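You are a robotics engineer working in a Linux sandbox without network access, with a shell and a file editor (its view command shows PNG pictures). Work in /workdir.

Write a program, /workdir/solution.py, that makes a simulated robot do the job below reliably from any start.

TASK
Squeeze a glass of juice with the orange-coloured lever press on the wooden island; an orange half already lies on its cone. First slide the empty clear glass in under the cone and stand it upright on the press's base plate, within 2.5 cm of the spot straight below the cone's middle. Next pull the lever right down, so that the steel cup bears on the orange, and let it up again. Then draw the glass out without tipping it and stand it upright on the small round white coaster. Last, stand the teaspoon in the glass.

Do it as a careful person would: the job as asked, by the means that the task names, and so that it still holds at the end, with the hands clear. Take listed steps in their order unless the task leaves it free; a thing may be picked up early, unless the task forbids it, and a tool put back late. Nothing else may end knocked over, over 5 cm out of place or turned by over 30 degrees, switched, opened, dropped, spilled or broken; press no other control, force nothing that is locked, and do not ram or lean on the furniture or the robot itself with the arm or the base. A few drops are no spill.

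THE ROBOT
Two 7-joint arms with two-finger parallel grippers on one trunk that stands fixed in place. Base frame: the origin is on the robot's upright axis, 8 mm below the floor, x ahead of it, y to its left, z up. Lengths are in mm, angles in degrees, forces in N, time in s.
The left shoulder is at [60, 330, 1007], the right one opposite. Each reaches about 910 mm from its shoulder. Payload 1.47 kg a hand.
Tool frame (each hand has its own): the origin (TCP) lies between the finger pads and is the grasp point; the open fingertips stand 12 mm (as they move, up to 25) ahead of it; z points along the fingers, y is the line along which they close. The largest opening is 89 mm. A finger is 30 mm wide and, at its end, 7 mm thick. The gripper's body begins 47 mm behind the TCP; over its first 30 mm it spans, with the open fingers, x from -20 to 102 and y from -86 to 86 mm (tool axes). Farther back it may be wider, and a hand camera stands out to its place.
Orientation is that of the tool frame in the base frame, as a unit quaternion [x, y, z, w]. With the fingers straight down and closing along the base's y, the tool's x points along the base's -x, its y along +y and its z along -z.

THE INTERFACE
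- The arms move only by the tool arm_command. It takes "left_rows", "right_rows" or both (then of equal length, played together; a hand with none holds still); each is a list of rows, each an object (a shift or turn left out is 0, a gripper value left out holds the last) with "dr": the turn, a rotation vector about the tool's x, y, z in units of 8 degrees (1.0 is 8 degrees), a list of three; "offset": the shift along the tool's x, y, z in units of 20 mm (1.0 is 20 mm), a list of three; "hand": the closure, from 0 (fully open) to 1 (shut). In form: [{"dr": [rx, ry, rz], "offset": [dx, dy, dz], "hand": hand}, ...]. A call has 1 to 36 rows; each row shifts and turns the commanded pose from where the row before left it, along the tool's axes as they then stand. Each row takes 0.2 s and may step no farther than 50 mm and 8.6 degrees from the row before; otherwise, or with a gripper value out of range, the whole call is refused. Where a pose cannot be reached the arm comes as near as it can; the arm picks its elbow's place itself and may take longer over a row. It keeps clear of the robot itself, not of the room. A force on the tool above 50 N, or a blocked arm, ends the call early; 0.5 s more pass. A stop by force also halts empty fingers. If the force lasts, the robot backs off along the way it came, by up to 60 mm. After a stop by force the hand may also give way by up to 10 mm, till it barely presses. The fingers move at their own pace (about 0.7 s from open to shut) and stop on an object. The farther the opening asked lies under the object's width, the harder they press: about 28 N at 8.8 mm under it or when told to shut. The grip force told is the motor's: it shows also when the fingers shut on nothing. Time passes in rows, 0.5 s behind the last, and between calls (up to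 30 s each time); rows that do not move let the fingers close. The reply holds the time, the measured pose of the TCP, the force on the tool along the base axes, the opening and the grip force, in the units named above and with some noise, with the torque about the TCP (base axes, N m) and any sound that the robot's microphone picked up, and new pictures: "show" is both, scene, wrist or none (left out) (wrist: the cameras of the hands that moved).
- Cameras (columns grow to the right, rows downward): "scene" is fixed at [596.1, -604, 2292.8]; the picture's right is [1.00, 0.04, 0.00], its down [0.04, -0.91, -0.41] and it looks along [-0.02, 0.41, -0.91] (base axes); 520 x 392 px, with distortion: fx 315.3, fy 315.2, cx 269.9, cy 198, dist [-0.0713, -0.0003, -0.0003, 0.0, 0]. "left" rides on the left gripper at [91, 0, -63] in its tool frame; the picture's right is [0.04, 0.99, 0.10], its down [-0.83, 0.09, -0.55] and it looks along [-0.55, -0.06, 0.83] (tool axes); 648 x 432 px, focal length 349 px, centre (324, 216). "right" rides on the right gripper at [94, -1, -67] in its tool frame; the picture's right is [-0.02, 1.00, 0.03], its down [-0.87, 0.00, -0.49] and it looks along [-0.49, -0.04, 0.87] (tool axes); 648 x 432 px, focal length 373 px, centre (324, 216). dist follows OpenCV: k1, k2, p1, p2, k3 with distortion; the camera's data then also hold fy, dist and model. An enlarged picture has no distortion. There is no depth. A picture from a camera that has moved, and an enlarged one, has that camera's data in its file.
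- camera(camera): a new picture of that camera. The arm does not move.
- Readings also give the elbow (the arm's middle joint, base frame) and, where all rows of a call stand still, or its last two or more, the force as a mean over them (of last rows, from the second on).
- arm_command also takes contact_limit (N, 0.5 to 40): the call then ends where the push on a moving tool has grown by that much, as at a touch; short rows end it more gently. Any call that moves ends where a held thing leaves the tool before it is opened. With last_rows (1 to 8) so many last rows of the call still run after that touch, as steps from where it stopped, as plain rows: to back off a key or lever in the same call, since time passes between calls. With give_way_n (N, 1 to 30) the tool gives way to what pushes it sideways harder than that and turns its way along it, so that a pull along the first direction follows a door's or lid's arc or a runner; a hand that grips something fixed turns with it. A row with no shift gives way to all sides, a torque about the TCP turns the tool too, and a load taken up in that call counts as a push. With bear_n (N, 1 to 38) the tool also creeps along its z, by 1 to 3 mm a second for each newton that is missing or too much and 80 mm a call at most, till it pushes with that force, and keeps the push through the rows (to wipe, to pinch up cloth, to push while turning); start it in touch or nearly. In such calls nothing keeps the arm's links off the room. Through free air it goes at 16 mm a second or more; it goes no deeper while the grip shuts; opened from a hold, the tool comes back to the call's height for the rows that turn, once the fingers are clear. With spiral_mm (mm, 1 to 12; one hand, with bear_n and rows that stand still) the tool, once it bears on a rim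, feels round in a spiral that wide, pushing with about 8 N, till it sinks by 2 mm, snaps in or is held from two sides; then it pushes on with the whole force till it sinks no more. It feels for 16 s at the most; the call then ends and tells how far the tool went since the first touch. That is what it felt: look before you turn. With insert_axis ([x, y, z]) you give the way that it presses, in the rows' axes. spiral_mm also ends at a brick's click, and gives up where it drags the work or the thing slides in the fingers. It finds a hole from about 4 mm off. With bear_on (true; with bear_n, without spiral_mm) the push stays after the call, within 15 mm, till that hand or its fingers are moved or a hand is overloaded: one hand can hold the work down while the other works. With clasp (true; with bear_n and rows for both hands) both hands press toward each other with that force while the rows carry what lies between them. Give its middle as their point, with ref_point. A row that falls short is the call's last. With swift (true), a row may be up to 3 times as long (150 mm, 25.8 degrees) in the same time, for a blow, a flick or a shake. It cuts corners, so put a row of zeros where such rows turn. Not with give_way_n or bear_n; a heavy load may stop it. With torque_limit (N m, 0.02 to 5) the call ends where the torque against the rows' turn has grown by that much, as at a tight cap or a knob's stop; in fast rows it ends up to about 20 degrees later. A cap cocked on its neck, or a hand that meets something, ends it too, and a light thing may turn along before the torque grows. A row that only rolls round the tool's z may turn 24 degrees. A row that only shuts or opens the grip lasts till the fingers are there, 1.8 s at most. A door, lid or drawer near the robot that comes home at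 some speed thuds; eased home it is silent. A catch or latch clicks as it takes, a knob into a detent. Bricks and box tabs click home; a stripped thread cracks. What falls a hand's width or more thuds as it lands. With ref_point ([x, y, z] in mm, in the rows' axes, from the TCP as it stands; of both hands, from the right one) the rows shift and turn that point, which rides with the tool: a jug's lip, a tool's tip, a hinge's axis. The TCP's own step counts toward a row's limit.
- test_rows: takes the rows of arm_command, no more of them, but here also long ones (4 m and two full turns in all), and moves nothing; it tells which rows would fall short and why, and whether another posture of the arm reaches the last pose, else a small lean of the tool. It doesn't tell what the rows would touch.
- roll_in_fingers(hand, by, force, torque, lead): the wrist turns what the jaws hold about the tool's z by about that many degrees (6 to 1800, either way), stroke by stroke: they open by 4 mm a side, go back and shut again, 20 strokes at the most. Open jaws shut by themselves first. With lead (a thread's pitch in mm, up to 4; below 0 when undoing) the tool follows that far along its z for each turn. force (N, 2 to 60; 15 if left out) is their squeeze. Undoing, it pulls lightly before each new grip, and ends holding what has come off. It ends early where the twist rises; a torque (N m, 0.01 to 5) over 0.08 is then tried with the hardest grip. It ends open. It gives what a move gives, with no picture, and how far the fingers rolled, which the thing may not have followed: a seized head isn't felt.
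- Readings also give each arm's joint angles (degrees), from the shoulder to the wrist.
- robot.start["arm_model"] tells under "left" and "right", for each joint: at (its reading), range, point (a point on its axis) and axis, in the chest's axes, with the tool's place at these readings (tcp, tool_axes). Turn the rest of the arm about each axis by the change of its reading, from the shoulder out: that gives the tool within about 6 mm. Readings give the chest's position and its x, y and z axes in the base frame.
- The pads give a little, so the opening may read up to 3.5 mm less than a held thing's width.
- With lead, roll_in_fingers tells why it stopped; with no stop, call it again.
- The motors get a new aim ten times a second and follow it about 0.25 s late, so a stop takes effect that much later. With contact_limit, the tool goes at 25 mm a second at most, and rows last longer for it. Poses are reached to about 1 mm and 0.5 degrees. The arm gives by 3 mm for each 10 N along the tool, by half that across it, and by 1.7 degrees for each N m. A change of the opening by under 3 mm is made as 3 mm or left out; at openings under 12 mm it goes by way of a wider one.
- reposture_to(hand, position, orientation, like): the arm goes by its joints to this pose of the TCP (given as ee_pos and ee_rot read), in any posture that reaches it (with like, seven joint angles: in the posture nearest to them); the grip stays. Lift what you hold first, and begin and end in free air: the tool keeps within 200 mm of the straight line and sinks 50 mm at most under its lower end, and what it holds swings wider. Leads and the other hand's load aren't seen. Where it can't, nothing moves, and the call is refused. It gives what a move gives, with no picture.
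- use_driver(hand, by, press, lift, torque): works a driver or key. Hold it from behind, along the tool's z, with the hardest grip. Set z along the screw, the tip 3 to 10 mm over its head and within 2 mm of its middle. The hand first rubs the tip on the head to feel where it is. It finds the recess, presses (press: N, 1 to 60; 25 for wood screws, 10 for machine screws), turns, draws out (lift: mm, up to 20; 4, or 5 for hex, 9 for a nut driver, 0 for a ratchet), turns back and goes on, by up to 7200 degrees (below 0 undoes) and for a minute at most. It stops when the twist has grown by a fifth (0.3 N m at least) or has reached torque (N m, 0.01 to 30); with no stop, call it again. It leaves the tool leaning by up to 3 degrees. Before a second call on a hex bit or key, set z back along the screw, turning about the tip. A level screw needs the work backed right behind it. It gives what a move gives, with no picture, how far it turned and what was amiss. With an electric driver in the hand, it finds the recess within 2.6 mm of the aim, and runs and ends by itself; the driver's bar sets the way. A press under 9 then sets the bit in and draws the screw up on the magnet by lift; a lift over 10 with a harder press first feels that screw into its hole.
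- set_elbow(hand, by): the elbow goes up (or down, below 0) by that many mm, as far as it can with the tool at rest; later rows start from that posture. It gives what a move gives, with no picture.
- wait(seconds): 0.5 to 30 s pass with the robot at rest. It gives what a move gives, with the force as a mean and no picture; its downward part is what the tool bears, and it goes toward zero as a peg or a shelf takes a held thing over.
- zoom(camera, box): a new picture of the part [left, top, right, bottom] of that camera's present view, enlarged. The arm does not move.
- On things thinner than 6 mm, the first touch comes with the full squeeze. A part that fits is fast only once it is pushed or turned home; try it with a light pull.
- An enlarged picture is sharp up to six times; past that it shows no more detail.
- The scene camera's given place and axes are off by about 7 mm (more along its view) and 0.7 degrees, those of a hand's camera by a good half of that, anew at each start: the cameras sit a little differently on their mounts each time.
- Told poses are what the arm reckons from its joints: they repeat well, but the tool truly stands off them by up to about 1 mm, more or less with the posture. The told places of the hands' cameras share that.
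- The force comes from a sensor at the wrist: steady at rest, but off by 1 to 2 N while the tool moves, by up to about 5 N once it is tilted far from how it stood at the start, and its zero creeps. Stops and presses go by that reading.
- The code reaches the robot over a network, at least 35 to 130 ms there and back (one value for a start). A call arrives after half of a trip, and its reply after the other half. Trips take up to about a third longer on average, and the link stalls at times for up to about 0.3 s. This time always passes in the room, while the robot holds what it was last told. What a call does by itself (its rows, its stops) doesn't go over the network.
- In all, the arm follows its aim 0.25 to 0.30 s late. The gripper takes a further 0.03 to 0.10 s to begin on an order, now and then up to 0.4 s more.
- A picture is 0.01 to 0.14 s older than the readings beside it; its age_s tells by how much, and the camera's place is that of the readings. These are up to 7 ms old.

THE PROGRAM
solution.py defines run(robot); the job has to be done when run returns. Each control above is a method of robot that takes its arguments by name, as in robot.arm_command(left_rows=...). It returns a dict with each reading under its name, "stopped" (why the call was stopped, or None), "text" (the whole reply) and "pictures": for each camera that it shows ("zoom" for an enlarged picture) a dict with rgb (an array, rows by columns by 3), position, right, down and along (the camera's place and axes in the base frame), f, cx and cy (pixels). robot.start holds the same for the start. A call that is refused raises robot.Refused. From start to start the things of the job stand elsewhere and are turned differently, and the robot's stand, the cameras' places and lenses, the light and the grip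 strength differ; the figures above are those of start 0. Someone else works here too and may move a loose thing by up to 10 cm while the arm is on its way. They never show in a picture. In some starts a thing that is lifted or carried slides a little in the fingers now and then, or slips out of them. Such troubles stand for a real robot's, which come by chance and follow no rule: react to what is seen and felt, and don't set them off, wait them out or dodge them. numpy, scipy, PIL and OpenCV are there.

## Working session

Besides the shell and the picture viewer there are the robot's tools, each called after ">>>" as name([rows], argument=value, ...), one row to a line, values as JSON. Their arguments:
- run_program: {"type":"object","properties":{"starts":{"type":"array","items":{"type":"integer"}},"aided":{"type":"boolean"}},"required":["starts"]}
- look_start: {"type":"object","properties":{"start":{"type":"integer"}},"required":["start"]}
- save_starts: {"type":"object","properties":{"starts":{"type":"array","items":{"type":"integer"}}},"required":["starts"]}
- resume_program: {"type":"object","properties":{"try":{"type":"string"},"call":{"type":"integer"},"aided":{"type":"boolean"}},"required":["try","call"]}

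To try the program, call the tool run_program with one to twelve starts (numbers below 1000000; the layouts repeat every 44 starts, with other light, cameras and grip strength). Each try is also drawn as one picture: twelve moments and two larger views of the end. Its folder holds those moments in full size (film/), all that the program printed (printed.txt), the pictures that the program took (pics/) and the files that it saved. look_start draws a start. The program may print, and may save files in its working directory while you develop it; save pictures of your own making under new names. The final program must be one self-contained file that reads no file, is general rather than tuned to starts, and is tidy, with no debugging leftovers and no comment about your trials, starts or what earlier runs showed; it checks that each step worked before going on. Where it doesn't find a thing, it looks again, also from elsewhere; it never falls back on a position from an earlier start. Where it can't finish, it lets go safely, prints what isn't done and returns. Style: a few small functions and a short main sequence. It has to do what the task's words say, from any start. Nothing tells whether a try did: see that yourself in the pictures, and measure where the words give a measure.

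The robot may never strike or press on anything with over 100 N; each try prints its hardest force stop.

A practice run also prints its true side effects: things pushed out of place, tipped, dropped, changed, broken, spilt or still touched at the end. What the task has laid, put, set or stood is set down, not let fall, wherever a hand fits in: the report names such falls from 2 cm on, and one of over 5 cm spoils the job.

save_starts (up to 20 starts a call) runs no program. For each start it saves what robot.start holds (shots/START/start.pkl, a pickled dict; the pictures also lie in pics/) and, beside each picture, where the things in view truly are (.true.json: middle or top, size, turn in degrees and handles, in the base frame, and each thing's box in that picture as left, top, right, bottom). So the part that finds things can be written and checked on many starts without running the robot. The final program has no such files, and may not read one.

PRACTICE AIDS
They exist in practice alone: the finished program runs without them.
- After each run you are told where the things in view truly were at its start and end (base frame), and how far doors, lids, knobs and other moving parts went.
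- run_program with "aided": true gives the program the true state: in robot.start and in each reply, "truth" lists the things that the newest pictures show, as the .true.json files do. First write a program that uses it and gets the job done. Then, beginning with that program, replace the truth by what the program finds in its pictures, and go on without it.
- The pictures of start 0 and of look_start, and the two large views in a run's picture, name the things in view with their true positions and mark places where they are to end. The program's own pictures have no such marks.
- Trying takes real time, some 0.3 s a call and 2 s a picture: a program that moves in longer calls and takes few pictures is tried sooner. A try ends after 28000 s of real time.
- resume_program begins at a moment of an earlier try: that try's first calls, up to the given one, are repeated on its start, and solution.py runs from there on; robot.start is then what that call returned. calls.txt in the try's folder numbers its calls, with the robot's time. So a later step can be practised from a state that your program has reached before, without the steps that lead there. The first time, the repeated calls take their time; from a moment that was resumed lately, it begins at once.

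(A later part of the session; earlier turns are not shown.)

```bash
cd /workdir && cat dev/p_arm.py dev/p_plan.py dev/p_motion.py
```

```text
# ---------------------------------------------------------------- the arms

class Arm:
    """One arm: its readings, its commands and its kinematics (joint angles in degrees, many at once)."""

    def __init__(self, robot, name, readings):
        self.robot, self.name, self.readings = robot, name, readings
        model = readings["arm_model"][name]
        self.shoulder = np.add(readings["chest position"], model["point"][0])
        self.limits = np.array(model["range"]).T
        self.signs = np.where(np.arange(7) % 2, 1.0, np.sign(model["axis"][0][2]))
        self.aim, self.camera_error = self.pose, np.zeros(3)
        self.parked = self.joints
        self.parked[0] += PARK_SWING * np.sign(self.shoulder[1])

    @property
    def joints(self):
        return self.signs * self.readings[self.name + "_joint angles"]

    @property
    def pose(self):
        axes = Rotation.from_quat(self.readings[self.name + "_ee_rot"]).as_matrix()
        return pose_of(self.readings[self.name + "_ee_pos"], axes)

    @property
    def opening(self):
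        return self.readings[self.name + "_width"]

    @property
    def force(self):
        return np.array(self.readings[self.name + "_force"])

    def send(self, rows, **options):
        """Play rows; returns why they ended early, or None."""
        reply = self.robot.arm_command(**{self.name + "_rows": rows}, **options)
        self.readings.update(reply)
        _x = [l for l in reply["text"].split("\n") if l and not l.startswith(("left_", "right_", "chest", "time", "left joints", "right joints", "stops so far"))]  #DEV
        if _x or reply["stopped"]: note("      >", reply["time_s"], [l.replace("the commanded pose now lies on the row's line, as far along as the tool got", "") for l in _x])  #DEV
        return reply["stopped"] or ("out of reach" if "out of reach" in reply["text"] else None)

    def move(self, *goals, step=35.0, swing=8.0, **options):
        """Go straight from pose to pose, in rows of this size; returns why the arm stopped early, or None."""
        path = [self.aim]
        for goal in goals:
            path += between(path[-1], goal, step, swing)
        for first in range(0, len(path) - 1, 36):
            part = np.array(path[first:first + 37])
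            changes = np.linalg.inv(part[:-1]) @ part[1:]
            spins = Rotation.from_matrix(changes[:, :3, :3]).as_rotvec(degrees=True)
            stop = self.send([{"offset": (change[:3, 3] / 20).tolist(), "dr": (spin / 8).tolist()}
                              for change, spin in zip(changes, spins)], **options)
            self.aim = part[-1]
            if stop:
                turned = np.abs(self.aim - self.pose)[:3, :3].max() > 0.015
                self.aim = self.pose if turned else pose_of(self.pose[:3, 3], self.aim[:3, :3])
                return stop
        return None

    def go(self, *goals, **options):
        stop = self.move(*goals, **options)
        if stop:
            raise Trouble(f"the {self.name} arm stopped: {stop}")

    def lower(self, distance):
        """Go down gently, by this much at most; returns whether something was touched."""
        return bool(self.move(shifted(self.aim, up=-distance), step=2 if distance < 80 else 4, contact_limit=3))

    def open_to(self, width):
        self.send([{"hand": float(np.clip(1 - width / OPEN, 0, 1))}, {}])

    def holds(self, least, most):
        return least < self.opening < most and self.readings[self.name + "_finger_force"] > 8

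    def grip(self, least, most):
        """Shut the fingers on something of a width between these two."""
        self.open_to(0)
        note("   grip", self.opening, self.readings[self.name + "_finger_force"], self.force)  #DEV
        if not self.holds(least, most):
            raise Trouble(f"the {self.name} hand got no proper grip")

    def rest(self, seconds=0.5):
        self.readings.update(self.robot.wait(seconds=seconds))

    def links(self, joints):
        """The axes of the seven links, and the elbow, the wrist and the tool's pose."""
        axes = [turn(2, joints[..., 0])]
        for i in range(1, 7):
            axes.append(axes[-1] @ turn(2 - i % 2, joints[..., i]))
        elbow = self.shoulder + axes[2] @ UPPER_ARM
        wrist = elbow + axes[3] @ FOREARM
        return axes, elbow, wrist, pose_of(wrist + axes[5] @ WRIST, axes[6] @ HALF_TURN)

    def tool(self, joints):
        return self.links(joints)[3]

    def balls(self, joints, opening=OPEN):
        """Centres and radii of the balls that cover the arm: fingers, hand, forearm, upper arm."""
        axes, elbow, _, tool = self.links(joints)
        fingers = np.array([[0, side * (opening / 2 + 3), z, 15] for side in (1, -1) for z in (3, -25)])
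        parts = [(tool, fingers), (tool, HAND_BALLS), (pose_of(elbow, axes[3]), FOREARM_BALLS),
                 (pose_of(self.shoulder, axes[2]), UPPER_ARM_BALLS)]
        return (np.concatenate([placed(frame, balls[:, :3]) for frame, balls in parts], axis=-2),
                np.concatenate([balls[:, 3] for _, balls in parts]))

    def any_posture(self, poses):
        """For each pose one of the postures that reach it, picked by chance; NaN where the pick fails."""
        count = len(poses)
        q7 = RNG.uniform(*self.limits[:, 6], count)
        hand = poses[:, :3, :3] @ HALF_TURN @ turn(2, -q7)
        reach = poses[:, :3, 3] - self.shoulder - hand @ WRIST
        upper, fore = norm(UPPER_ARM), norm(FOREARM)
        with np.errstate(invalid="ignore"):
            bend = np.arccos((norm(reach) ** 2 - upper ** 2 - fore ** 2) / (2 * upper * fore))
            q4 = np.degrees(bend + np.arcsin(UPPER_ARM[0] / upper) - np.arcsin(FOREARM[0] / fore))
            in_fore, in_hand = turn(1, -q4) @ UPPER_ARM + FOREARM, rotated(transposed(hand), reach)
            flex = np.arccos(in_fore[:, 2] / np.hypot(in_hand[:, 0], in_hand[:, 2]))
        q6 = np.degrees(RNG.choice([-1, 1], count) * flex - np.arctan2(in_hand[:, 0], in_hand[:, 2]))
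        q5 = heading_of(in_fore) - heading_of(rotated(turn(1, q6), in_hand))
        top = hand @ turn(1, -q6) @ turn(2, -q5) @ turn(1, -q4)
        side = RNG.choice([-1, 1], (count, 1))
        q1, q3 = heading_of(side * top[:, :, 2]), heading_of(side * top[:, 2] * [-1, 1, 1])
        q2 = side[:, 0] * np.degrees(np.arccos(np.clip(top[:, 2, 2], -1, 1)))
        return (np.stack([q1, q2, q3, q4, q5, q6, q7], axis=1) + 180) % 360 - 180

    def stepped(self, joints, poses):
        """The postures after a short step to these poses, made with the least joint motion, as the arm does."""
        axes, elbow, wrist, tool = self.links(joints)
        tip = tool[:, :3, 3]
        spins = np.stack([axes[i][:, :, 2 - i % 2] for i in range(7)], axis=1)
        levers = np.stack([tip - p for p in [self.shoulder] * 3 + [elbow, wrist, wrist, tip]], axis=1)
        effect = np.concatenate([np.cross(spins, levers) / 1000, spins], axis=2)
        twist = 0.5 * np.cross(transposed(tool[:, :3, :3]), transposed(poses[:, :3, :3])).sum(axis=1)
        error = np.concatenate([(poses[:, :3, 3] - tip) / 1000, twist], axis=1)[..., None]
        step = effect @ np.linalg.solve(transposed(effect) @ effect + 1e-6 * np.eye(6), error)
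        return joints + np.degrees(step[..., 0])



# ---------------------------------------------------------------- planning

def room_distance(cell, points, skip=()):
    """Distance of points from the things on the table, but for those named in skip."""
    height = points[..., 2] - cell.table
    local = (points - cell.press[:3, 3]) @ cell.press[:3, :3]
    gaps = [to_slab(to_plate(local[..., :2]), height, -99, PLATE_TOP),
            to_slab(norm(local[..., :2]) - 60, height, 158, 300),
            to_slab(np.hypot(local[..., 0], local[..., 1] - PIVOT[1]) - 14, height, 0, PIVOT[2]),
            to_rod(local, [0, 0, 165], [0, PIVOT[1], 165]) - 16,
            to_rod(local, [0, 0, 300], [0, PIVOT[1], 345]) - 30]
    if "clutter" not in skip:
        gaps.append(to_slab(cell.to_clutter(points), height, -99, CLUTTER_HEIGHT))
    if "lever" not in skip:
        gaps.append(to_rod(local, *placed(lever_frame(0), [[0, 0, 0], [0, 0, LEVER_LENGTH]])) - 15)
    if "glass" not in skip and cell.glass is not None:
        gaps.append(to_slab(apart(points, cell.glass) - 35, height, 0, cell.glass[2] - cell.table + 92))
    return np.min(gaps, axis=0)


def risk(cell, arm, joints, skip=(), opening=OPEN, load=0.0, margin=0.0):
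    """How near postures come to a joint's end, the room or the robot: 0 well clear, TOO_NEAR or more too near.

    load is the radius of a ball round the tool that covers what it carries.
    """
    centres, radii = arm.balls(joints, opening)
    hand, moving = 4 + len(HAND_BALLS), len(radii) - len(UPPER_ARM_BALLS)
    points, size = centres[:, :moving], radii[:moving]
    tip = centres[:, [0, 2]].mean(axis=1, keepdims=True)
    other = cell.arms[arm is cell.arms[0]]
    other_centres, other_radii = other.balls(other.joints)
    squares = (points ** 2).sum(-1)[..., None] - 2 * points @ other_centres.T + (other_centres ** 2).sum(-1)
    room = [room_distance(cell, points, skip) - size,
            points[:, 4:, 2] - size[4:] - cell.table - 8,
            tip[..., 2] - cell.table,
            (np.sqrt(np.abs(squares)) - other_radii).min(axis=-1) - size - 20]
    if load:
        room.append(room_distance(cell, at_height(tip, np.maximum(tip[..., 2], cell.table + 90)), skip) - load)
    outer, outer_size = points[:, :hand + 2], size[:hand + 2]
    body = [to_rod(outer, arm.shoulder - 300 * UP, arm.shoulder) - 80 - outer_size,
            norm(outer - centres[:, [moving]]) - 60 - outer_size,
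            norm(outer - centres[:, [moving + 1]]) - 65 - outer_size,
            to_rod(points, *MAST) - 70 - size]
    angles = [joints - arm.limits[0] - 6, arm.limits[1] - joints - 6, joints[:, [3]] - STRETCHED]
    slack = np.concatenate([(g - margin) / 35 for g in room] + [g / 35 for g in body] + [a / 20 for a in angles], 1)
    least = slack.min(axis=1)
    return np.where(least > 0, (np.maximum(1 - slack, 0) ** 3).sum(axis=1), TOO_NEAR * (1 - least))


def rehearse(cell, arm, joints, legs, limit=TOO_NEAR):
    """The cost of each variant of a motion, infinite where it fails.

    Each leg is a pair: the poses that the variants go to in a straight line, and the options for risk.
    """
    cost, alive, start = np.zeros(len(joints)), np.arange(len(joints)), arm.tool(joints)
    allowed = np.maximum(risk(cell, arm, joints, **legs[0][1]) + 2, limit)
    for goal, options in legs:
        live, worst = np.arange(len(alive)), np.zeros(len(alive))
        for pose in between(start[alive], goal[alive], 30.0, 8.0):
            moved = arm.stepped(joints, pose[live])
            travel, danger, who = norm(moved - joints), risk(cell, arm, moved, **options), alive[live]
            keep = (travel < 30) & (danger < allowed[who])
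            allowed[who] = np.clip(danger + 2, limit, allowed[who])
            cost[who] += np.where(keep, travel / 200, np.inf)
            worst[live] = np.maximum(worst[live], np.minimum(danger, 10))
            joints, live = moved[keep], live[keep]
            if not len(live):
                return cost
        cost[alive] += worst
        alive, start = alive[live], goal
    return cost


def promising(cell, arm, motion, count):
    """The best of many chance variants of a motion for this arm: their costs, choices and first postures.

    motion(arm, choices) gives the legs by name and a cost of its own for each row of choices between -1 and 1.
    """
    choices = RNG.uniform(-1, 1, (20 * count, 8))
    legs, cost = motion(arm, choices)
    first, options = next(iter(legs.values()))
    spans = [norm(poses[:, :3, 3] - WRIST[2] * poses[:, :3, 2] - arm.shoulder) for poses, _ in legs.values()]
    which = np.flatnonzero((np.max(spans, axis=0) < norm(UPPER_ARM) + norm(FOREARM) + 40) & np.isfinite(cost))
    which = np.resize(which, 20 * count * bool(len(which)))
    joints = arm.any_posture(first[which])
    usable = np.flatnonzero(((joints > arm.limits[0]) & (joints < arm.limits[1])).all(axis=1))[:3 * count]
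    usable = usable[risk(cell, arm, joints[usable], **options) < TOO_NEAR][:count] if len(usable) else usable
    if not len(usable):
        return np.zeros(0), choices[:0], joints[:0]
    choices, joints = choices[which[usable]], joints[usable]
    legs, cost = motion(arm, choices)
    cost = cost + rehearse(cell, arm, joints, list(legs.values())) + norm(joints - arm.joints) / 200
    best = np.argsort(cost)[:min(20, np.isfinite(cost).sum())]
    return cost[best], choices[best], joints[best]


def best_way(cell, arm, motion, choices, goals, count):
    """The cheapest of many ways to one of these postures and on through its variant: cost, choices and poses."""
    which = np.resize(np.arange(len(goals)), count)
    start, goals = np.tile(arm.joints, (count, 1)), goals[which]
    detour = RNG.normal(0, 1, (count, 7)) * np.linspace(0, 60, count)[:, None]
    way = [(arm.tool(start + t * (goals - start) + 4 * t * (1 - t) * detour), {"margin": 12.0 * (t < 0.9)})
           for t in np.linspace(0, 1, 9)[1:]]
    legs, cost = motion(arm, choices[which])
    cost = cost + rehearse(cell, arm, start, way + list(legs.values()))
    best = np.argmin(cost)
    return cost[best], choices[which[[best]]], [poses[best] for poses, _ in way]


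def plan(cell, motion, arms=None):
    """The best Move that makes a motion, or None."""
    for count in (400, 1500):
        options = [(arm, *promising(cell, arm, motion, count)) for arm in arms or cell.arms]
        found, least = None, np.inf
        for arm, costs, choices, goals in sorted((o for o in options if len(o[1])), key=lambda o: o[1][0]):
            if costs[0] < least:
                cost, choice, way = best_way(cell, arm, motion, choices, goals, count // 2)
                if cost < least:
                    found, least = Move(cell, arm, motion, choice, way, []), cost
        if found:
            note("plan", motion.__qualname__.split(".")[0], found.arm.name, "%.1f" % least, count, found.choice[0, :6].round(2).tolist())  #DEV
            return found
    note("NOPLAN", motion.__qualname__.split(".")[0])  #DEV
    return None


def begin(cell, motions, purpose):
    """Plan the first of these motions that can be made and take the arm to its beginning."""
    for motion in motions:
        move = plan(cell, motion)
        if move:
            move.arm.go(*move.way, step=48)
            return move
    raise Trouble("no arm can " + purpose)


@dataclass
class Move:
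    """A planned motion, with the way to its beginning and the trail of poses that it has passed."""
    cell: "Cell"
    arm: Arm
    motion: Callable
    choice: np.ndarray
    way: list
    trail: list

    def pose(self, leg):
        return self.motion(self.arm, self.choice)[0][leg][0][0]

    def go(self, *legs, **options):
        for leg in legs:
            self.trail.append(self.arm.aim)
            self.arm.go(self.pose(leg), **options)
            note("  ", leg, self.arm.pose[:3, 3], "w", self.arm.opening, "F", self.arm.force)  #DEV

    def adjust(self, first, settled=0):
        """Plan anew from this leg on, as things stand now; so many of the first choices can't change any more."""
        changes = np.linspace(0, 1, 200)[:, None] ** 2 * RNG.normal(size=(200, 8))
        changes[:, :settled] = 0
        choices = np.clip(self.choice + changes, -1, 1)
        legs, cost = self.motion(self.arm, choices)
        rest = list(legs.values())[list(legs).index(first):]
        cost = cost + rehearse(self.cell, self.arm, np.tile(self.arm.joints, (200, 1)), rest, 1.15 * TOO_NEAR)
        if not np.isfinite(cost).any():
            raise Trouble("the planned way is no longer open")
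        self.choice = choices[[np.argmin(cost + 4 * np.sqrt(norm(changes)))]]


# ---------------------------------------------------------------- motions

def over_the_edge(cell, *poses):
    """A cost for carrying something near or beyond the table's edge."""
    return sum(np.clip(1 - cell.depth(pose[..., :3, 3]) / 60, 0, 2) ** 2 for pose in poses)


def view_motion(target, distance, heading=None):
    """Look down on a target with a hand's camera."""
    def motion(arm, u):
        toward = (heading_of(target - arm.shoulder) if heading is None else heading) + 110 * u[:, 0]
        dip = 48 + 14 * u[:, 1]
        axes, eye = pointing(toward, dip - CAMERA_DIP), target - distance * pointing(toward, dip)[..., 2]
        return {"view": (pose_of(eye - axes @ CAMERA_PLACE, axes), {"margin": 20.0})}, u[:, 1] ** 2
    return motion


def park_motion(arm, u):
    return {"parked": (np.tile(arm.tool(arm.parked), (len(u), 1, 1)), {})}, 0.0


def touch_motion(spot):
    """Come straight down on a spot with the fingertips."""
    def motion(arm, u):
        touch = pose_of(spot + FINGER_TIP * UP, pointing(180 * u[:, 0], 90.0))
        return {"above": (shifted(touch, up=100), {}), "near": (shifted(touch, up=35), {}), "touch": (touch, {})}, 0.0
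    return motion


def glass_motion(cell, goal):
    """Take the glass from the side, carry it level and low to goal(), set it down and draw back."""
    def grip(foot, heading):
        return shifted(pose_of(foot + GRIP_HEIGHT * UP, pointing(heading, 3.0)), -GRIP_AHEAD)

    def carried(foot, heading):
        return grip(at_height(foot, cell.table + CARRY_HEIGHT), heading)

    def motion(arm, u):
        source, target = cell.glass, goal()
        first = heading_of(source - arm.shoulder) + 110 * u[:, 0]
        last = heading_of(target - arm.shoulder) + 110 * u[:, 1]
        from_cone, to_cone = apart(source, cell.spot) < 80, apart(target, cell.spot) < 80
        target = target - 5.0 * to_cone * pointing(last, 0.0)[..., 2]
        take, lifted = grip(source, first), carried(source, first)
        leave, over = grip(target, last), carried(target, last)
        out, entry = shifted(lifted, -80.0 * from_cone), shifted(over, -80.0 * to_cone)
        via = carried((out + entry)[:, :2, 3] / 2 + 170 * u[:, 2:4] ** 3, (first + last) / 2 + 30 * u[:, 4] ** 3)
        free, holding = {"skip": ["glass"]}, {"skip": ["glass"], "opening": 64.0, "load": 36.0}
        return {"standoff": (shifted(take, -130, 60), {}), "near": (shifted(take, -75, 5), {}), "take": (take, free),
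                "lifted": (lifted, holding), "out": (out, holding), "via": (via, holding), "entry": (entry, holding),
                "over": (over, holding), "leave": (leave, free), "back": (shifted(leave, -75, 3), free),
                "clear": (shifted(leave, -130, 60), free)}, over_the_edge(cell, out, via, entry)
    return motion


def lever_hold(u, angle):
    """The tool's pose in the lever's frame. While the lever goes lightly, the hand may swivel on the round grip."""
    swivel = min(angle / LEVER_FREE, 1.0) * u[:, 4:6] ** 3
    around, rise = 90 + 130 * u[:, 0] + 100 * swivel[:, 0], np.clip(15 + 45 * u[:, 1] + 90 * swivel[:, 1], -30, 75)
    return pose_of((205 + 20 * u[:, 2:3]) * UP, pointing(around, -rise) @ turn(2, 180.0 * (u[:, 3] > 0.5)))


def lever_motion(cell):
    """Take the lever by its grip, lead it right down and up again, and draw back."""
    def motion(arm, u):
        angles, holding = np.linspace(0, LEVER_TRAVEL, 6), {"skip": ["lever"], "opening": 30.0}
        holds = np.array([lever_hold(u, angle) for angle in angles])
        arc = list(cell.press @ lever_frame(angles)[:, None] @ holds)
        gap = to_rod(placed(holds, HAND_BALLS[:, :3]), 0 * UP, LEVER_LENGTH * UP) - HAND_BALLS[:, 3] - 13
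        by_friction, slant = 1 - holds[-1, :, 1, 1] ** 2, holds[[0, -1], :, 2, 2]
        cost = 6 * by_friction + (slant ** 2).sum(axis=0) + 4 * norm(u[:, 4:6] ** 3) + 0.3 * (u[:, 2] - 0.6) ** 2
        legs = {"standoff": (shifted(arc[0], -90), {}), "take": (arc[0], {"skip": ["lever"]}),
                **{i: (pose, holding) for i, pose in enumerate(arc[1:] + arc[-2::-1])},
                "clear": (shifted(arc[0], -90), {"skip": ["lever"]})}
        return legs, np.where(gap.min(axis=(0, 2)) > 4, cost, np.inf)
    return motion


def pinch(tilt, flip):
    """The tool's pose in the frame of a point on the table, when the tilted fingertips pinch there."""
    axes = turn(1, 180.0 + tilt)
    corner = np.stack([-11.5 * np.clip(tilt / 12.0, -1, 1), 0 * tilt, FINGER_TIP - 3.5 + 0 * tilt], axis=-1)
    position = -rotated(axes, corner)
    position[..., 2] = 3.5 + 11.5 * np.abs(axes[..., 2, 0]) - (FINGER_TIP - 3.5) * axes[..., 2, 2]
    return pose_of(position, axes @ turn(2, 180.0 * flip))


def spoon_motion(cell):
    """Pinch the end of the spoon's handle, turn the bowl down, lower it into the glass and draw back."""
    def motion(arm, u):
        tilt, lean, half = 12 * u[:, 0] ** 3, 18 * u[:, 2], cell.spoon_length / 2
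        hold = pose_of([half - 13.0, 0, 0], np.eye(3)) @ pinch(tilt, u[:, 1] > 0)
        take, axes = cell.spoon @ hold, turn(2, 180 * u[:, 3]) @ turn(1, lean - 90.0)
        tip = cell.glass + GLASS_FLOOR * UP - at_height(40 * axes[..., 0] + 4 * axes[..., 2], 0.0)
        leave = pose_of(tip + half * axes[..., 0], axes) @ hold
        raised, over = shifted(take, up=150), shifted(leave, up=105)
        spin = Rotation.from_matrix(transposed(raised[:, :3, :3]) @ over[:, :3, :3]).as_rotvec()
        midway = raised[:, :3, :3] @ Rotation.from_rotvec(spin / 2).as_matrix()
        via = pose_of(at_height((raised + over)[:, :2, 3] / 2 + 100 * u[:, 4:6] ** 3, over[:, 2, 3]),
                      turn(2, 90 * u[:, 6] ** 3) @ midway)
        narrow, holding = {"opening": 40.0}, {"opening": 12.0}
        inside = {"opening": 30.0, "skip": ["glass"]}
        legs = {"above": (shifted(take, up=90), narrow), "near": (shifted(take, up=35), narrow),
                "take": (take, narrow), "raised": (raised, narrow), "via": (via, holding), "over": (over, holding),
                "leave": (leave, inside), "back": (shifted(leave, -80, 25), inside),
                "clear": (shifted(leave, -110, 70), inside)}
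        return legs, (tilt / 8) ** 2 + (lean / 25) ** 2 + over_the_edge(cell, via)
    return motion


def fetch_motion(cell, spot):
    """Pinch the spoon's handle with a leaning hand and lay the spoon down on a spot."""
    def motion(arm, u):
        tilt, skew = 58 * u[:, 0], 30 * u[:, 2]
        hold, narrow = pose_of([20.0, 0, 0], turn(2, skew)) @ pinch(tilt, u[:, 1] > 0), {"opening": 45.0}
        take, leave = cell.spoon @ hold, pose_of(spot, cell.spoon[:3, :3]) @ hold
        legs = {"above": (shifted(take, -70, 30), narrow), "near": (shifted(take, up=25), narrow),
                "take": (take, narrow), "raised": (shifted(take, up=18), narrow),
                "over": (shifted(leave, up=18), narrow), "leave": (leave, narrow),
                "clear": (shifted(leave, -40, 60), narrow)}
        return legs, (tilt / 45) ** 2 + (skew / 15) ** 2
    return motion
```

```bash
cd /workdir && cat dev/p_pic.py dev/p_see.py
```

```text
# ---------------------------------------------------------------- pictures

@dataclass
class Picture:
    """A picture with its camera."""
    rgb: np.ndarray
    eye: np.ndarray
    axes: np.ndarray
    f: float
    centre: np.ndarray

    @classmethod
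    def of(cls, data):
        rgb, f, cx, cy = np.asarray(data["rgb"], np.float32), data["f"], data["cx"], data["cy"]
        if "dist" in data:
            rgb = cv2.undistort(rgb, np.array([[f, 0, cx], [0, f, cy], [0, 0, 1]]), np.array(data["dist"], float))
        axes = np.column_stack([data["right"], data["down"], data["along"]])
        return cls(rgb, np.array(data["position"], float), axes, f, np.array([cx, cy]))

    @property
    def size(self):
        return np.array(self.rgb.shape[1::-1])

    def pixels(self, points):
        local = (np.asarray(points) - self.eye) @ self.axes
        return self.centre + self.f * local[..., :2] / np.maximum(local[..., 2:], 1.0)

    def shows(self, points):
        pixels = self.pixels(points)
        return ((pixels > 1) & (pixels < self.size - 2)).all(axis=-1)

    def read(self, points, image=None):
        """The colours, or another image's values, where these points appear; NaN outside the picture."""
        pixels = self.pixels(points).astype(np.float32)
        values = cv2.remap(self.rgb if image is None else image, pixels.reshape(len(pixels), -1, 2), None,
                           cv2.INTER_LINEAR, borderValue=(np.nan,) * 3)
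        return values.reshape(pixels.shape[:-1] + (-1,))

    def from_above(self, middle, radius, pitch):
        """The level square round a point, as a camera in the same place sees it when it looks straight down."""
        points = raster(middle, radius, pitch)
        smooth = cv2.GaussianBlur(self.rgb, (0, 0), 0.4 * pitch * self.f / norm(middle - self.eye))
        return Picture(self.read(points, smooth), self.eye, np.diag([1.0, 1.0, -1.0]),
                       (self.eye[2] - middle[2]) / pitch, (self.eye - points[0, 0])[:2] / pitch)

    @cached_property
    def edges(self):
        """At each pixel the edge's strength against the strongest near by, times the cosine and sine of twice its direction."""
        light = cv2.GaussianBlur(np.log(self.rgb + 30), (0, 0), 0.7)
        light -= 0.5 * light.mean(axis=-1, keepdims=True)
        slopes = np.gradient(light, axis=0) - 1j * np.gradient(light, axis=1)
        field = np.nan_to_num((slopes ** 2).sum(axis=-1))
        field = cv2.GaussianBlur(np.dstack([field.real, field.imag, np.abs(field)]).astype(np.float32), (0, 0), 0.7)
        return field[..., :2] / (cv2.dilate(field[..., 2], np.ones((9, 9))) + 0.03 ** 2)[..., None]

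    @cached_property
    def greyness(self):
        """How much greyer each pixel is than those round it, up to 1."""
        warmth = np.log((self.rgb[..., 0] + 10) / (self.rgb[..., 2] + 10))
        ground = cv2.medianBlur(np.clip(100 * np.nan_to_num(warmth), 0, 255).astype(np.uint8), 21) / 100
        return np.nan_to_num(np.clip(5 * (ground - warmth) / (ground + 0.3) - 0.6, 0, 1))[..., None]

    def directions(self, strokes):
        """The cosine and sine of twice the direction in which short strokes appear."""
        run = np.diff(self.pixels(strokes), axis=-2)[..., 0, :]
        angle = 2 * np.arctan2(run[..., 1], run[..., 0])
        return np.stack([np.cos(angle), np.sin(angle)], axis=-1)

    def support(self, strokes):
        """How well these strokes lie on edges, up to 1."""
        edges = np.nan_to_num(self.read(strokes.mean(axis=-2), self.edges))
        return (edges * self.directions(strokes)).sum(axis=-1).mean(axis=-1)

    def matches(self, field, points, weights):
        """The weighted mean of a field at points round the picture's middle, when they are shifted to each pixel."""
        offsets = np.rint(self.pixels(points) - self.size // 2).astype(int)
        half = np.abs(offsets).max()
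        kernel = np.zeros((2 * half + 1, 2 * half + 1, field.shape[2]), np.float32)
        np.add.at(kernel, tuple((offsets + half).T[::-1]), weights / len(points))
        return sum(cv2.filter2D(field[..., i], -1, kernel[..., i], borderType=cv2.BORDER_CONSTANT)
                   for i in range(field.shape[2]))


def raster(middle, radius, pitch):
    steps = pitch * np.arange(-int(radius / pitch), int(radius / pitch) + 1)
    return middle + at_height(np.stack(np.meshgrid(steps, steps), axis=-1), 0.0)


# ---------------------------------------------------------------- finding things

@dataclass
class Kind:
    """How a thing looks: its outline seen from above, how far its side reaches down from that, and its colours."""
    name: str
    outline: np.ndarray
    side: float
    turns: bool
    likeness: Callable = None
    least_score: float = 0.0
    size_leeway: float = 0.09

    @property
    def extent(self):
        return norm(self.outline[:, :2]).max()

    def strokes(self, pose, size, eye):
        """The pieces of the silhouette that the thing shows to this eye."""
        corners = placed(pose, self.outline * np.asarray(size)[..., None, None])
        following = np.roll(corners, -1, axis=-2)
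        facing = np.cross(eye - corners, following - corners)[..., 2] > 0
        return np.stack([corners, following], axis=-2) - self.side * facing[..., None, None] * UP

    def chances(self, view, pose, size):
        """How well the thing fits a view from above, when shifted from its middle to each pixel."""
        strokes = self.strokes(pose, size, view.eye)
        fit = view.matches(view.edges, strokes.mean(axis=1), view.directions(strokes))
        if self is SPOON:
            weights = np.repeat([[1.0], [-1.0]], len(SPOON_INSIDE), axis=0)
            fit += view.matches(view.greyness, placed(pose, np.vstack([SPOON_INSIDE, SPOON_OUTSIDE])), weights)
        return fit


@dataclass
class Sighting:
    pose: np.ndarray
    size: float
    score: float

    @property
    def place(self):
        return self.pose[:3, 3]


def ring(radius, z, first=0.0, last=360.0, count=72):
    angles = np.radians(np.linspace(first, last, count, endpoint=False))
    return at_height(radius * np.column_stack([np.cos(angles), np.sin(angles)]), z)


def evenly(corners, count=120):
    """Points at equal steps round a closed line."""
    closed = np.vstack([corners, corners[:1]])
    run = np.concatenate([[0], np.cumsum(norm(np.diff(closed, axis=0)))])
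    return np.column_stack([np.interp(np.linspace(0, run[-1], count, endpoint=False), run, c) for c in closed.T])


def ramp(value, none, full):
    return float(np.nan_to_num(np.clip((value - none) / (full - none), 0, 1)))


def tints(view, pose, points):
    """The logarithms of the colours at those of these points of a thing that are in view."""
    light = np.log(view.read(placed(pose, points)) + 10)
    seen = np.isfinite(light).all(axis=-1)
    return light[seen] if seen.any() else np.zeros((1, 3))


def like_press(view, pose, size):
    """A bright red plate, with a round tray above it and a black grip high up."""
    plate, wood = tints(view, pose, PRESS.outline * [0.8, 0.85, 1]), tints(view, pose, PRESS.outline * [1.35, 1.25, 0])
    red = ramp(np.percentile(plate[:, 0] - plate[:, 1], 80), 0.25, 0.55)
    bright = ramp(np.median(plate[:, 0]) - np.percentile(wood[:, 0], 70), -0.7, -0.3)
    tray = view.support(TRAY.strokes(pose, 1.0, view.eye) + raster(np.zeros(3), 6, 2).reshape(-1, 1, 1, 3)).max()
    grip = tints(view, pose, placed(lever_frame(0), np.linspace(170 * UP, 240 * UP, 8)) - at_height(PLATE_MIDDLE, 0.0))
    black = ramp(np.median(plate[:, 0]) - np.median(grip.max(axis=1)), 0.4, 1.2)
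    return red * bright * (0.5 + tray + 0.4 * black)


def like_glass(view, pose, size):
    """A thin dark rim with much the same colours on both sides."""
    rings = [placed(pose, size * ring(GLASS_RADIUS + r, GLASS_HEIGHT)) for r in np.arange(-4, 4.1, 0.5)]
    colours = np.log(view.read(np.array(rings)) + 10)
    light = colours.mean(axis=-1)
    depth = np.minimum(light[:5].max(axis=0), light[-5:].max(axis=0)) - light[5:-5].min(axis=0)
    clear = np.mean(norm(colours[0] - colours[-1]) < 0.7)
    return ramp(np.mean(np.clip(np.nan_to_num(depth), 0, 0.5)), 0.05, 0.35) * ramp(clear, -0.15, 0.5)


def like_coaster(view, pose, size):
    """Flat white with a few dark specks, on something darker."""
    inside = tints(view, pose, np.vstack([ring(r, COASTER_TOP, count=3 * r) for r in range(3, 42, 3)]))
    outside, white = tints(view, pose, ring(64, 0.0)), np.median(inside, axis=0)
    plain = np.mean(norm(inside - white) < 0.12)
    return ramp(white[2] - np.median(outside[:, 2]), 0.05, 0.2) * ramp(np.ptp(white), 0.5, 0.3) * ramp(plain, 0.4, 0.7)


def like_laden_coaster(view, pose, size):
    """White round much of its edge, on something darker."""
    edge = tints(view, pose, size * np.vstack([ring(r, COASTER_TOP) for r in (38, 41, 44)]))
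    outside, white = tints(view, pose, ring(64, 0.0)), np.median(edge[edge[:, 2] >= np.median(edge[:, 2])], axis=0)
    return ramp(white[2] - np.median(outside[:, 2]), 0.05, 0.2) * ramp(np.ptp(white), 0.5, 0.3)


def like_spoon(view, pose, size):
    """Grey on plain wood, with a round bowl."""
    metal, around = tints(view, pose, size * SPOON_INSIDE), tints(view, pose, size * SPOON_OUTSIDE * [1.05, 1.3, 1])
    wood = np.median(around, axis=0)
    grey = ramp(wood[0] - wood[2] - np.median(metal[:, 0] - metal[:, 2]), 0.0, 0.12)
    plain = ramp(np.mean(norm(around - wood) < 0.4), 0.3, 0.6)
    bowl = max(view.support(SPOON.strokes(pose, size, view.eye)[:36]), 0)
    return grey * plain * (0.5 + 1.5 * bowl)


PRESS = Kind("press", evenly(np.vstack([
    ring(PLATE_CORNER - 1.5, PLATE_TOP - 1, 90 * i, 90 * i + 100, 10) + at_height(corner, 0.0)
    for i, corner in enumerate((PLATE_HALF - PLATE_CORNER) * [[1, 1], [-1, 1], [-1, -1], [1, -1]])])),
    10.0, True, like_press, 0.28, 0.025)
TRAY = Kind("tray", ring(59, 171.0) - at_height(PLATE_MIDDLE, 0.0), 8.0, False)
GLASS = Kind("glass", ring(GLASS_RADIUS, GLASS_HEIGHT), 0.0, False, like_glass, 0.3)
COASTER = Kind("coaster", ring(50, COASTER_TOP), 2.0, False, like_coaster, 0.4)
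LADEN_COASTER = replace(COASTER, likeness=like_laden_coaster, least_score=0.3)
SPOON = Kind("spoon", evenly(np.vstack([ring(np.array([19, 11.7]), 7.0, 18, 351, 37) - [41, 0, 0],
                                        [[58, -7, 5], [60, -5, 5], [60, 5, 5], [58, 7, 5]]])),
             1.5, True, like_spoon, 0.36)
SPOON_INSIDE = evenly(np.array([[-57, 0, 7], [-42, -9, 7], [-22, -1, 6], [57, -4, 5],
                                [57, 4, 5], [-22, 1, 6], [-42, 9, 7]]))
SPOON_OUTSIDE = evenly(np.array([[-68, -10, 0], [-42, -20, 0], [-12, -11, 0], [68, -13, 0],
                                 [68, 13, 0], [-12, 11, 0], [-42, 20, 0], [-68, 10, 0]]))


def climb(merit, guess, spread, count=60, rounds=8):
    """The values near a guess with the greatest merit, found by ever narrower chance trials, and that merit."""
    for shrink in 0.75 ** np.arange(rounds):
        trials = guess + shrink * np.multiply(spread, RNG.normal(size=(count, len(guess))))
        merits = merit(trials)
        guess = trials[np.argsort(merits)[-5:]].mean(axis=0)
    return guess, merits.max()


def camera_error(picture, tool):
    """How far a hand's camera sits from its told place, in the tool's axes, judged by the open fingers."""
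    light = np.sqrt(np.minimum(picture.rgb.max(axis=-1) / 150, 1))
    edge = np.vstack([np.linspace(a, b, 8) * [1, side, 1] for side in (1, -1) for a, b, _ in FINGER_EDGES])
    outward = np.vstack([np.tile(out, (8, 1)) * [1, side, 1] for side in (1, -1) for _, _, out in FINGER_EDGES])

    def contrast(errors):
        steps = [picture.read(placed(tool, edge + gap * outward - errors[:, None]), light)
                 - picture.read(placed(tool, edge - gap * outward - errors[:, None]), light) for gap in (0.4, 1, 2.5)]
        return np.nan_to_num(steps).mean(axis=(0, 2, 3)) - (norm(errors) / 100) ** 2
    return climb(contrast, np.zeros(3), 4.0, 400, 14)


def top_view(picture, kind, near, radius, detail):
    """The view from above, at the height of a thing's outline, with up to so many pixels to its extent."""
    pitch = max(0.8 * norm(near - picture.eye) / picture.f, kind.extent / detail)
    return picture.from_above(near + kind.outline[0, 2] * UP, radius + 1.3 * kind.extent, pitch), pitch


def settle(picture, kind, guess):
    """The sighting near a guess (x, y, z, heading, size) at which the outline fits best."""
    def fit(trials):
        strokes = kind.strokes(pose_of(trials[:, :3], turn(2, trials[:, 3])), trials[:, 4], view.eye)
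        return view.support(strokes) * np.clip(2 - np.abs(trials[:, 4] - 1) / kind.size_leeway, 0, 1)

    for detail in (25, 60):
        view, pitch = top_view(picture, kind, guess[:3], 10.0, detail)
        spread = [pitch, pitch, 0, 60 * kind.turns / detail, 11 * kind.size_leeway / detail]
        guess, score = climb(fit, guess, spread, 50, 7)
    pose = pose_of(guess[:3], turn(2, guess[3]))
    return Sighting(pose, guess[4], score * kind.likeness(picture, pose, guess[4]))


def sightings(picture, kind, near, radius, heading=None, count=6, where=lambda places: True):
    """The best matches of a kind of thing that stands at the height of a point and within radius of it."""
    view, pitch = top_view(picture, kind, near, radius, 25)
    if kind.turns:
        shapes = [(h, 1.0) for h in (range(0, 360, 5) if heading is None else heading + np.arange(-30, 31, 5))]
    else:
        shapes = [(0.0, size) for size in (0.95, 1.0, 1.05)]
    maps = np.array([kind.chances(view, pose_of(near, turn(2, h)), size) for h, size in shapes])
    places = raster(near, radius + 1.3 * kind.extent, pitch)
    best, found = np.where((norm(places - near) < radius) & where(places), maps.max(axis=0), 0), []
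    for _ in range(count):
        row, column = np.unravel_index(np.argmax(best), best.shape)
        if best[row, column] < 0.15:
            break
        h, size = shapes[np.argmax(maps[:, row, column])]
        flips = (0, 180) if kind.turns and heading is None else (0,)
        found += [settle(picture, kind, np.array([*places[row, column], h + flip, size])) for flip in flips]
        best[norm(places - places[row, column]) < (0.6 * kind.extent if heading is None else 9)] = 0
    return found


def best_sighting(picture, kind, near, radius, heading=None, trust=1.0):
    """The best match near a point if it is good enough, else None. One right at the point counts trust times."""
    def merit(sighting):
        return sighting.score * (1 + (trust - 1) * ramp(apart(sighting.place, near), 10, 4))

    best = max(sightings(picture, kind, near, radius, heading), key=merit, default=None)
    note("      see", kind.name, "hand" if norm(picture.eye - near) < 700 else "scene", *([best.place, "off", (best.place - near)[:2], "h %.1f size %.3f score %.2f" % (heading_of(best.pose[:3, 0]), best.size, best.score)] if best else [None]))  #DEV
    return best if best and merit(best) > kind.least_score else None


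def bare_wood(view, press):
    """Where a view from above is smooth and of the colour that the table has round the press."""
    tint = cv2.GaussianBlur(np.log(view.rgb + 0.3 * view.rgb.mean(axis=-1, keepdims=True) + 10), (0, 0), 0.7)
    samples = view.read(placed(press, np.vstack([ring(r, 0.0, 200, 400, 40) for r in (160, 200, 240, 280)])), tint)
    wood = samples[np.argmax((norm(samples[:, None] - samples) < 0.12).sum(axis=1))]
    light, contrast = (tint - wood).mean(axis=-1), cv2.morphologyEx(tint, cv2.MORPH_GRADIENT, np.ones((4, 4)))
    hue, leeway = tint - wood - light[..., None], 0.1 + 0.3 * (wood[0] - wood[2])
    bare = (norm(hue) < leeway) & (light > -0.9)
    bare &= (contrast < 0.13 + 2 * np.nanmedian(contrast[bare], axis=0)).all(axis=-1)
    nearby = cv2.GaussianBlur(np.dstack([np.nan_to_num(hue), bare]) * bare[..., None], (0, 0), 14)
    return bare & (norm(hue - nearby[..., :3] / (nearby[..., 3:] + 1e-6)) < 0.35 * leeway)


def table_edge(view, places, press):
    """A pose on the table's near edge, x pointing inward: the longest line before the press with wood behind it."""
    strong = (norm(view.edges) > 0.3) & (norm(places - press[:3, 3]) < 1000)
    points, edges, wood, lines = places[strong], view.edges[strong], bare_wood(view, press).astype(float), []
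    for heading in np.arange(-75, 75, 0.5):
        inward, depths = turn(2, heading)[:, 0], np.arange(180, 900, 8)
        behind = sum(ndimage.map_coordinates(wood, view.pixels(points + depth * inward).T[::-1], order=0)
                     for depth in (25, 50, 90))
        votes, _ = np.histogram(points @ inward, depths, weights=-behind * (edges @ turn(2, 2 * heading)[:2, 0]))
        votes[depths[1:] > press[:3, 3] @ inward - 70] = 0
        lines.append((votes.max(), heading, depths[np.argmax(votes)] + 4))
    _, heading, depth = max(lines)
    return pose_of(depth * turn(2, heading)[:, 0], turn(2, heading))
```

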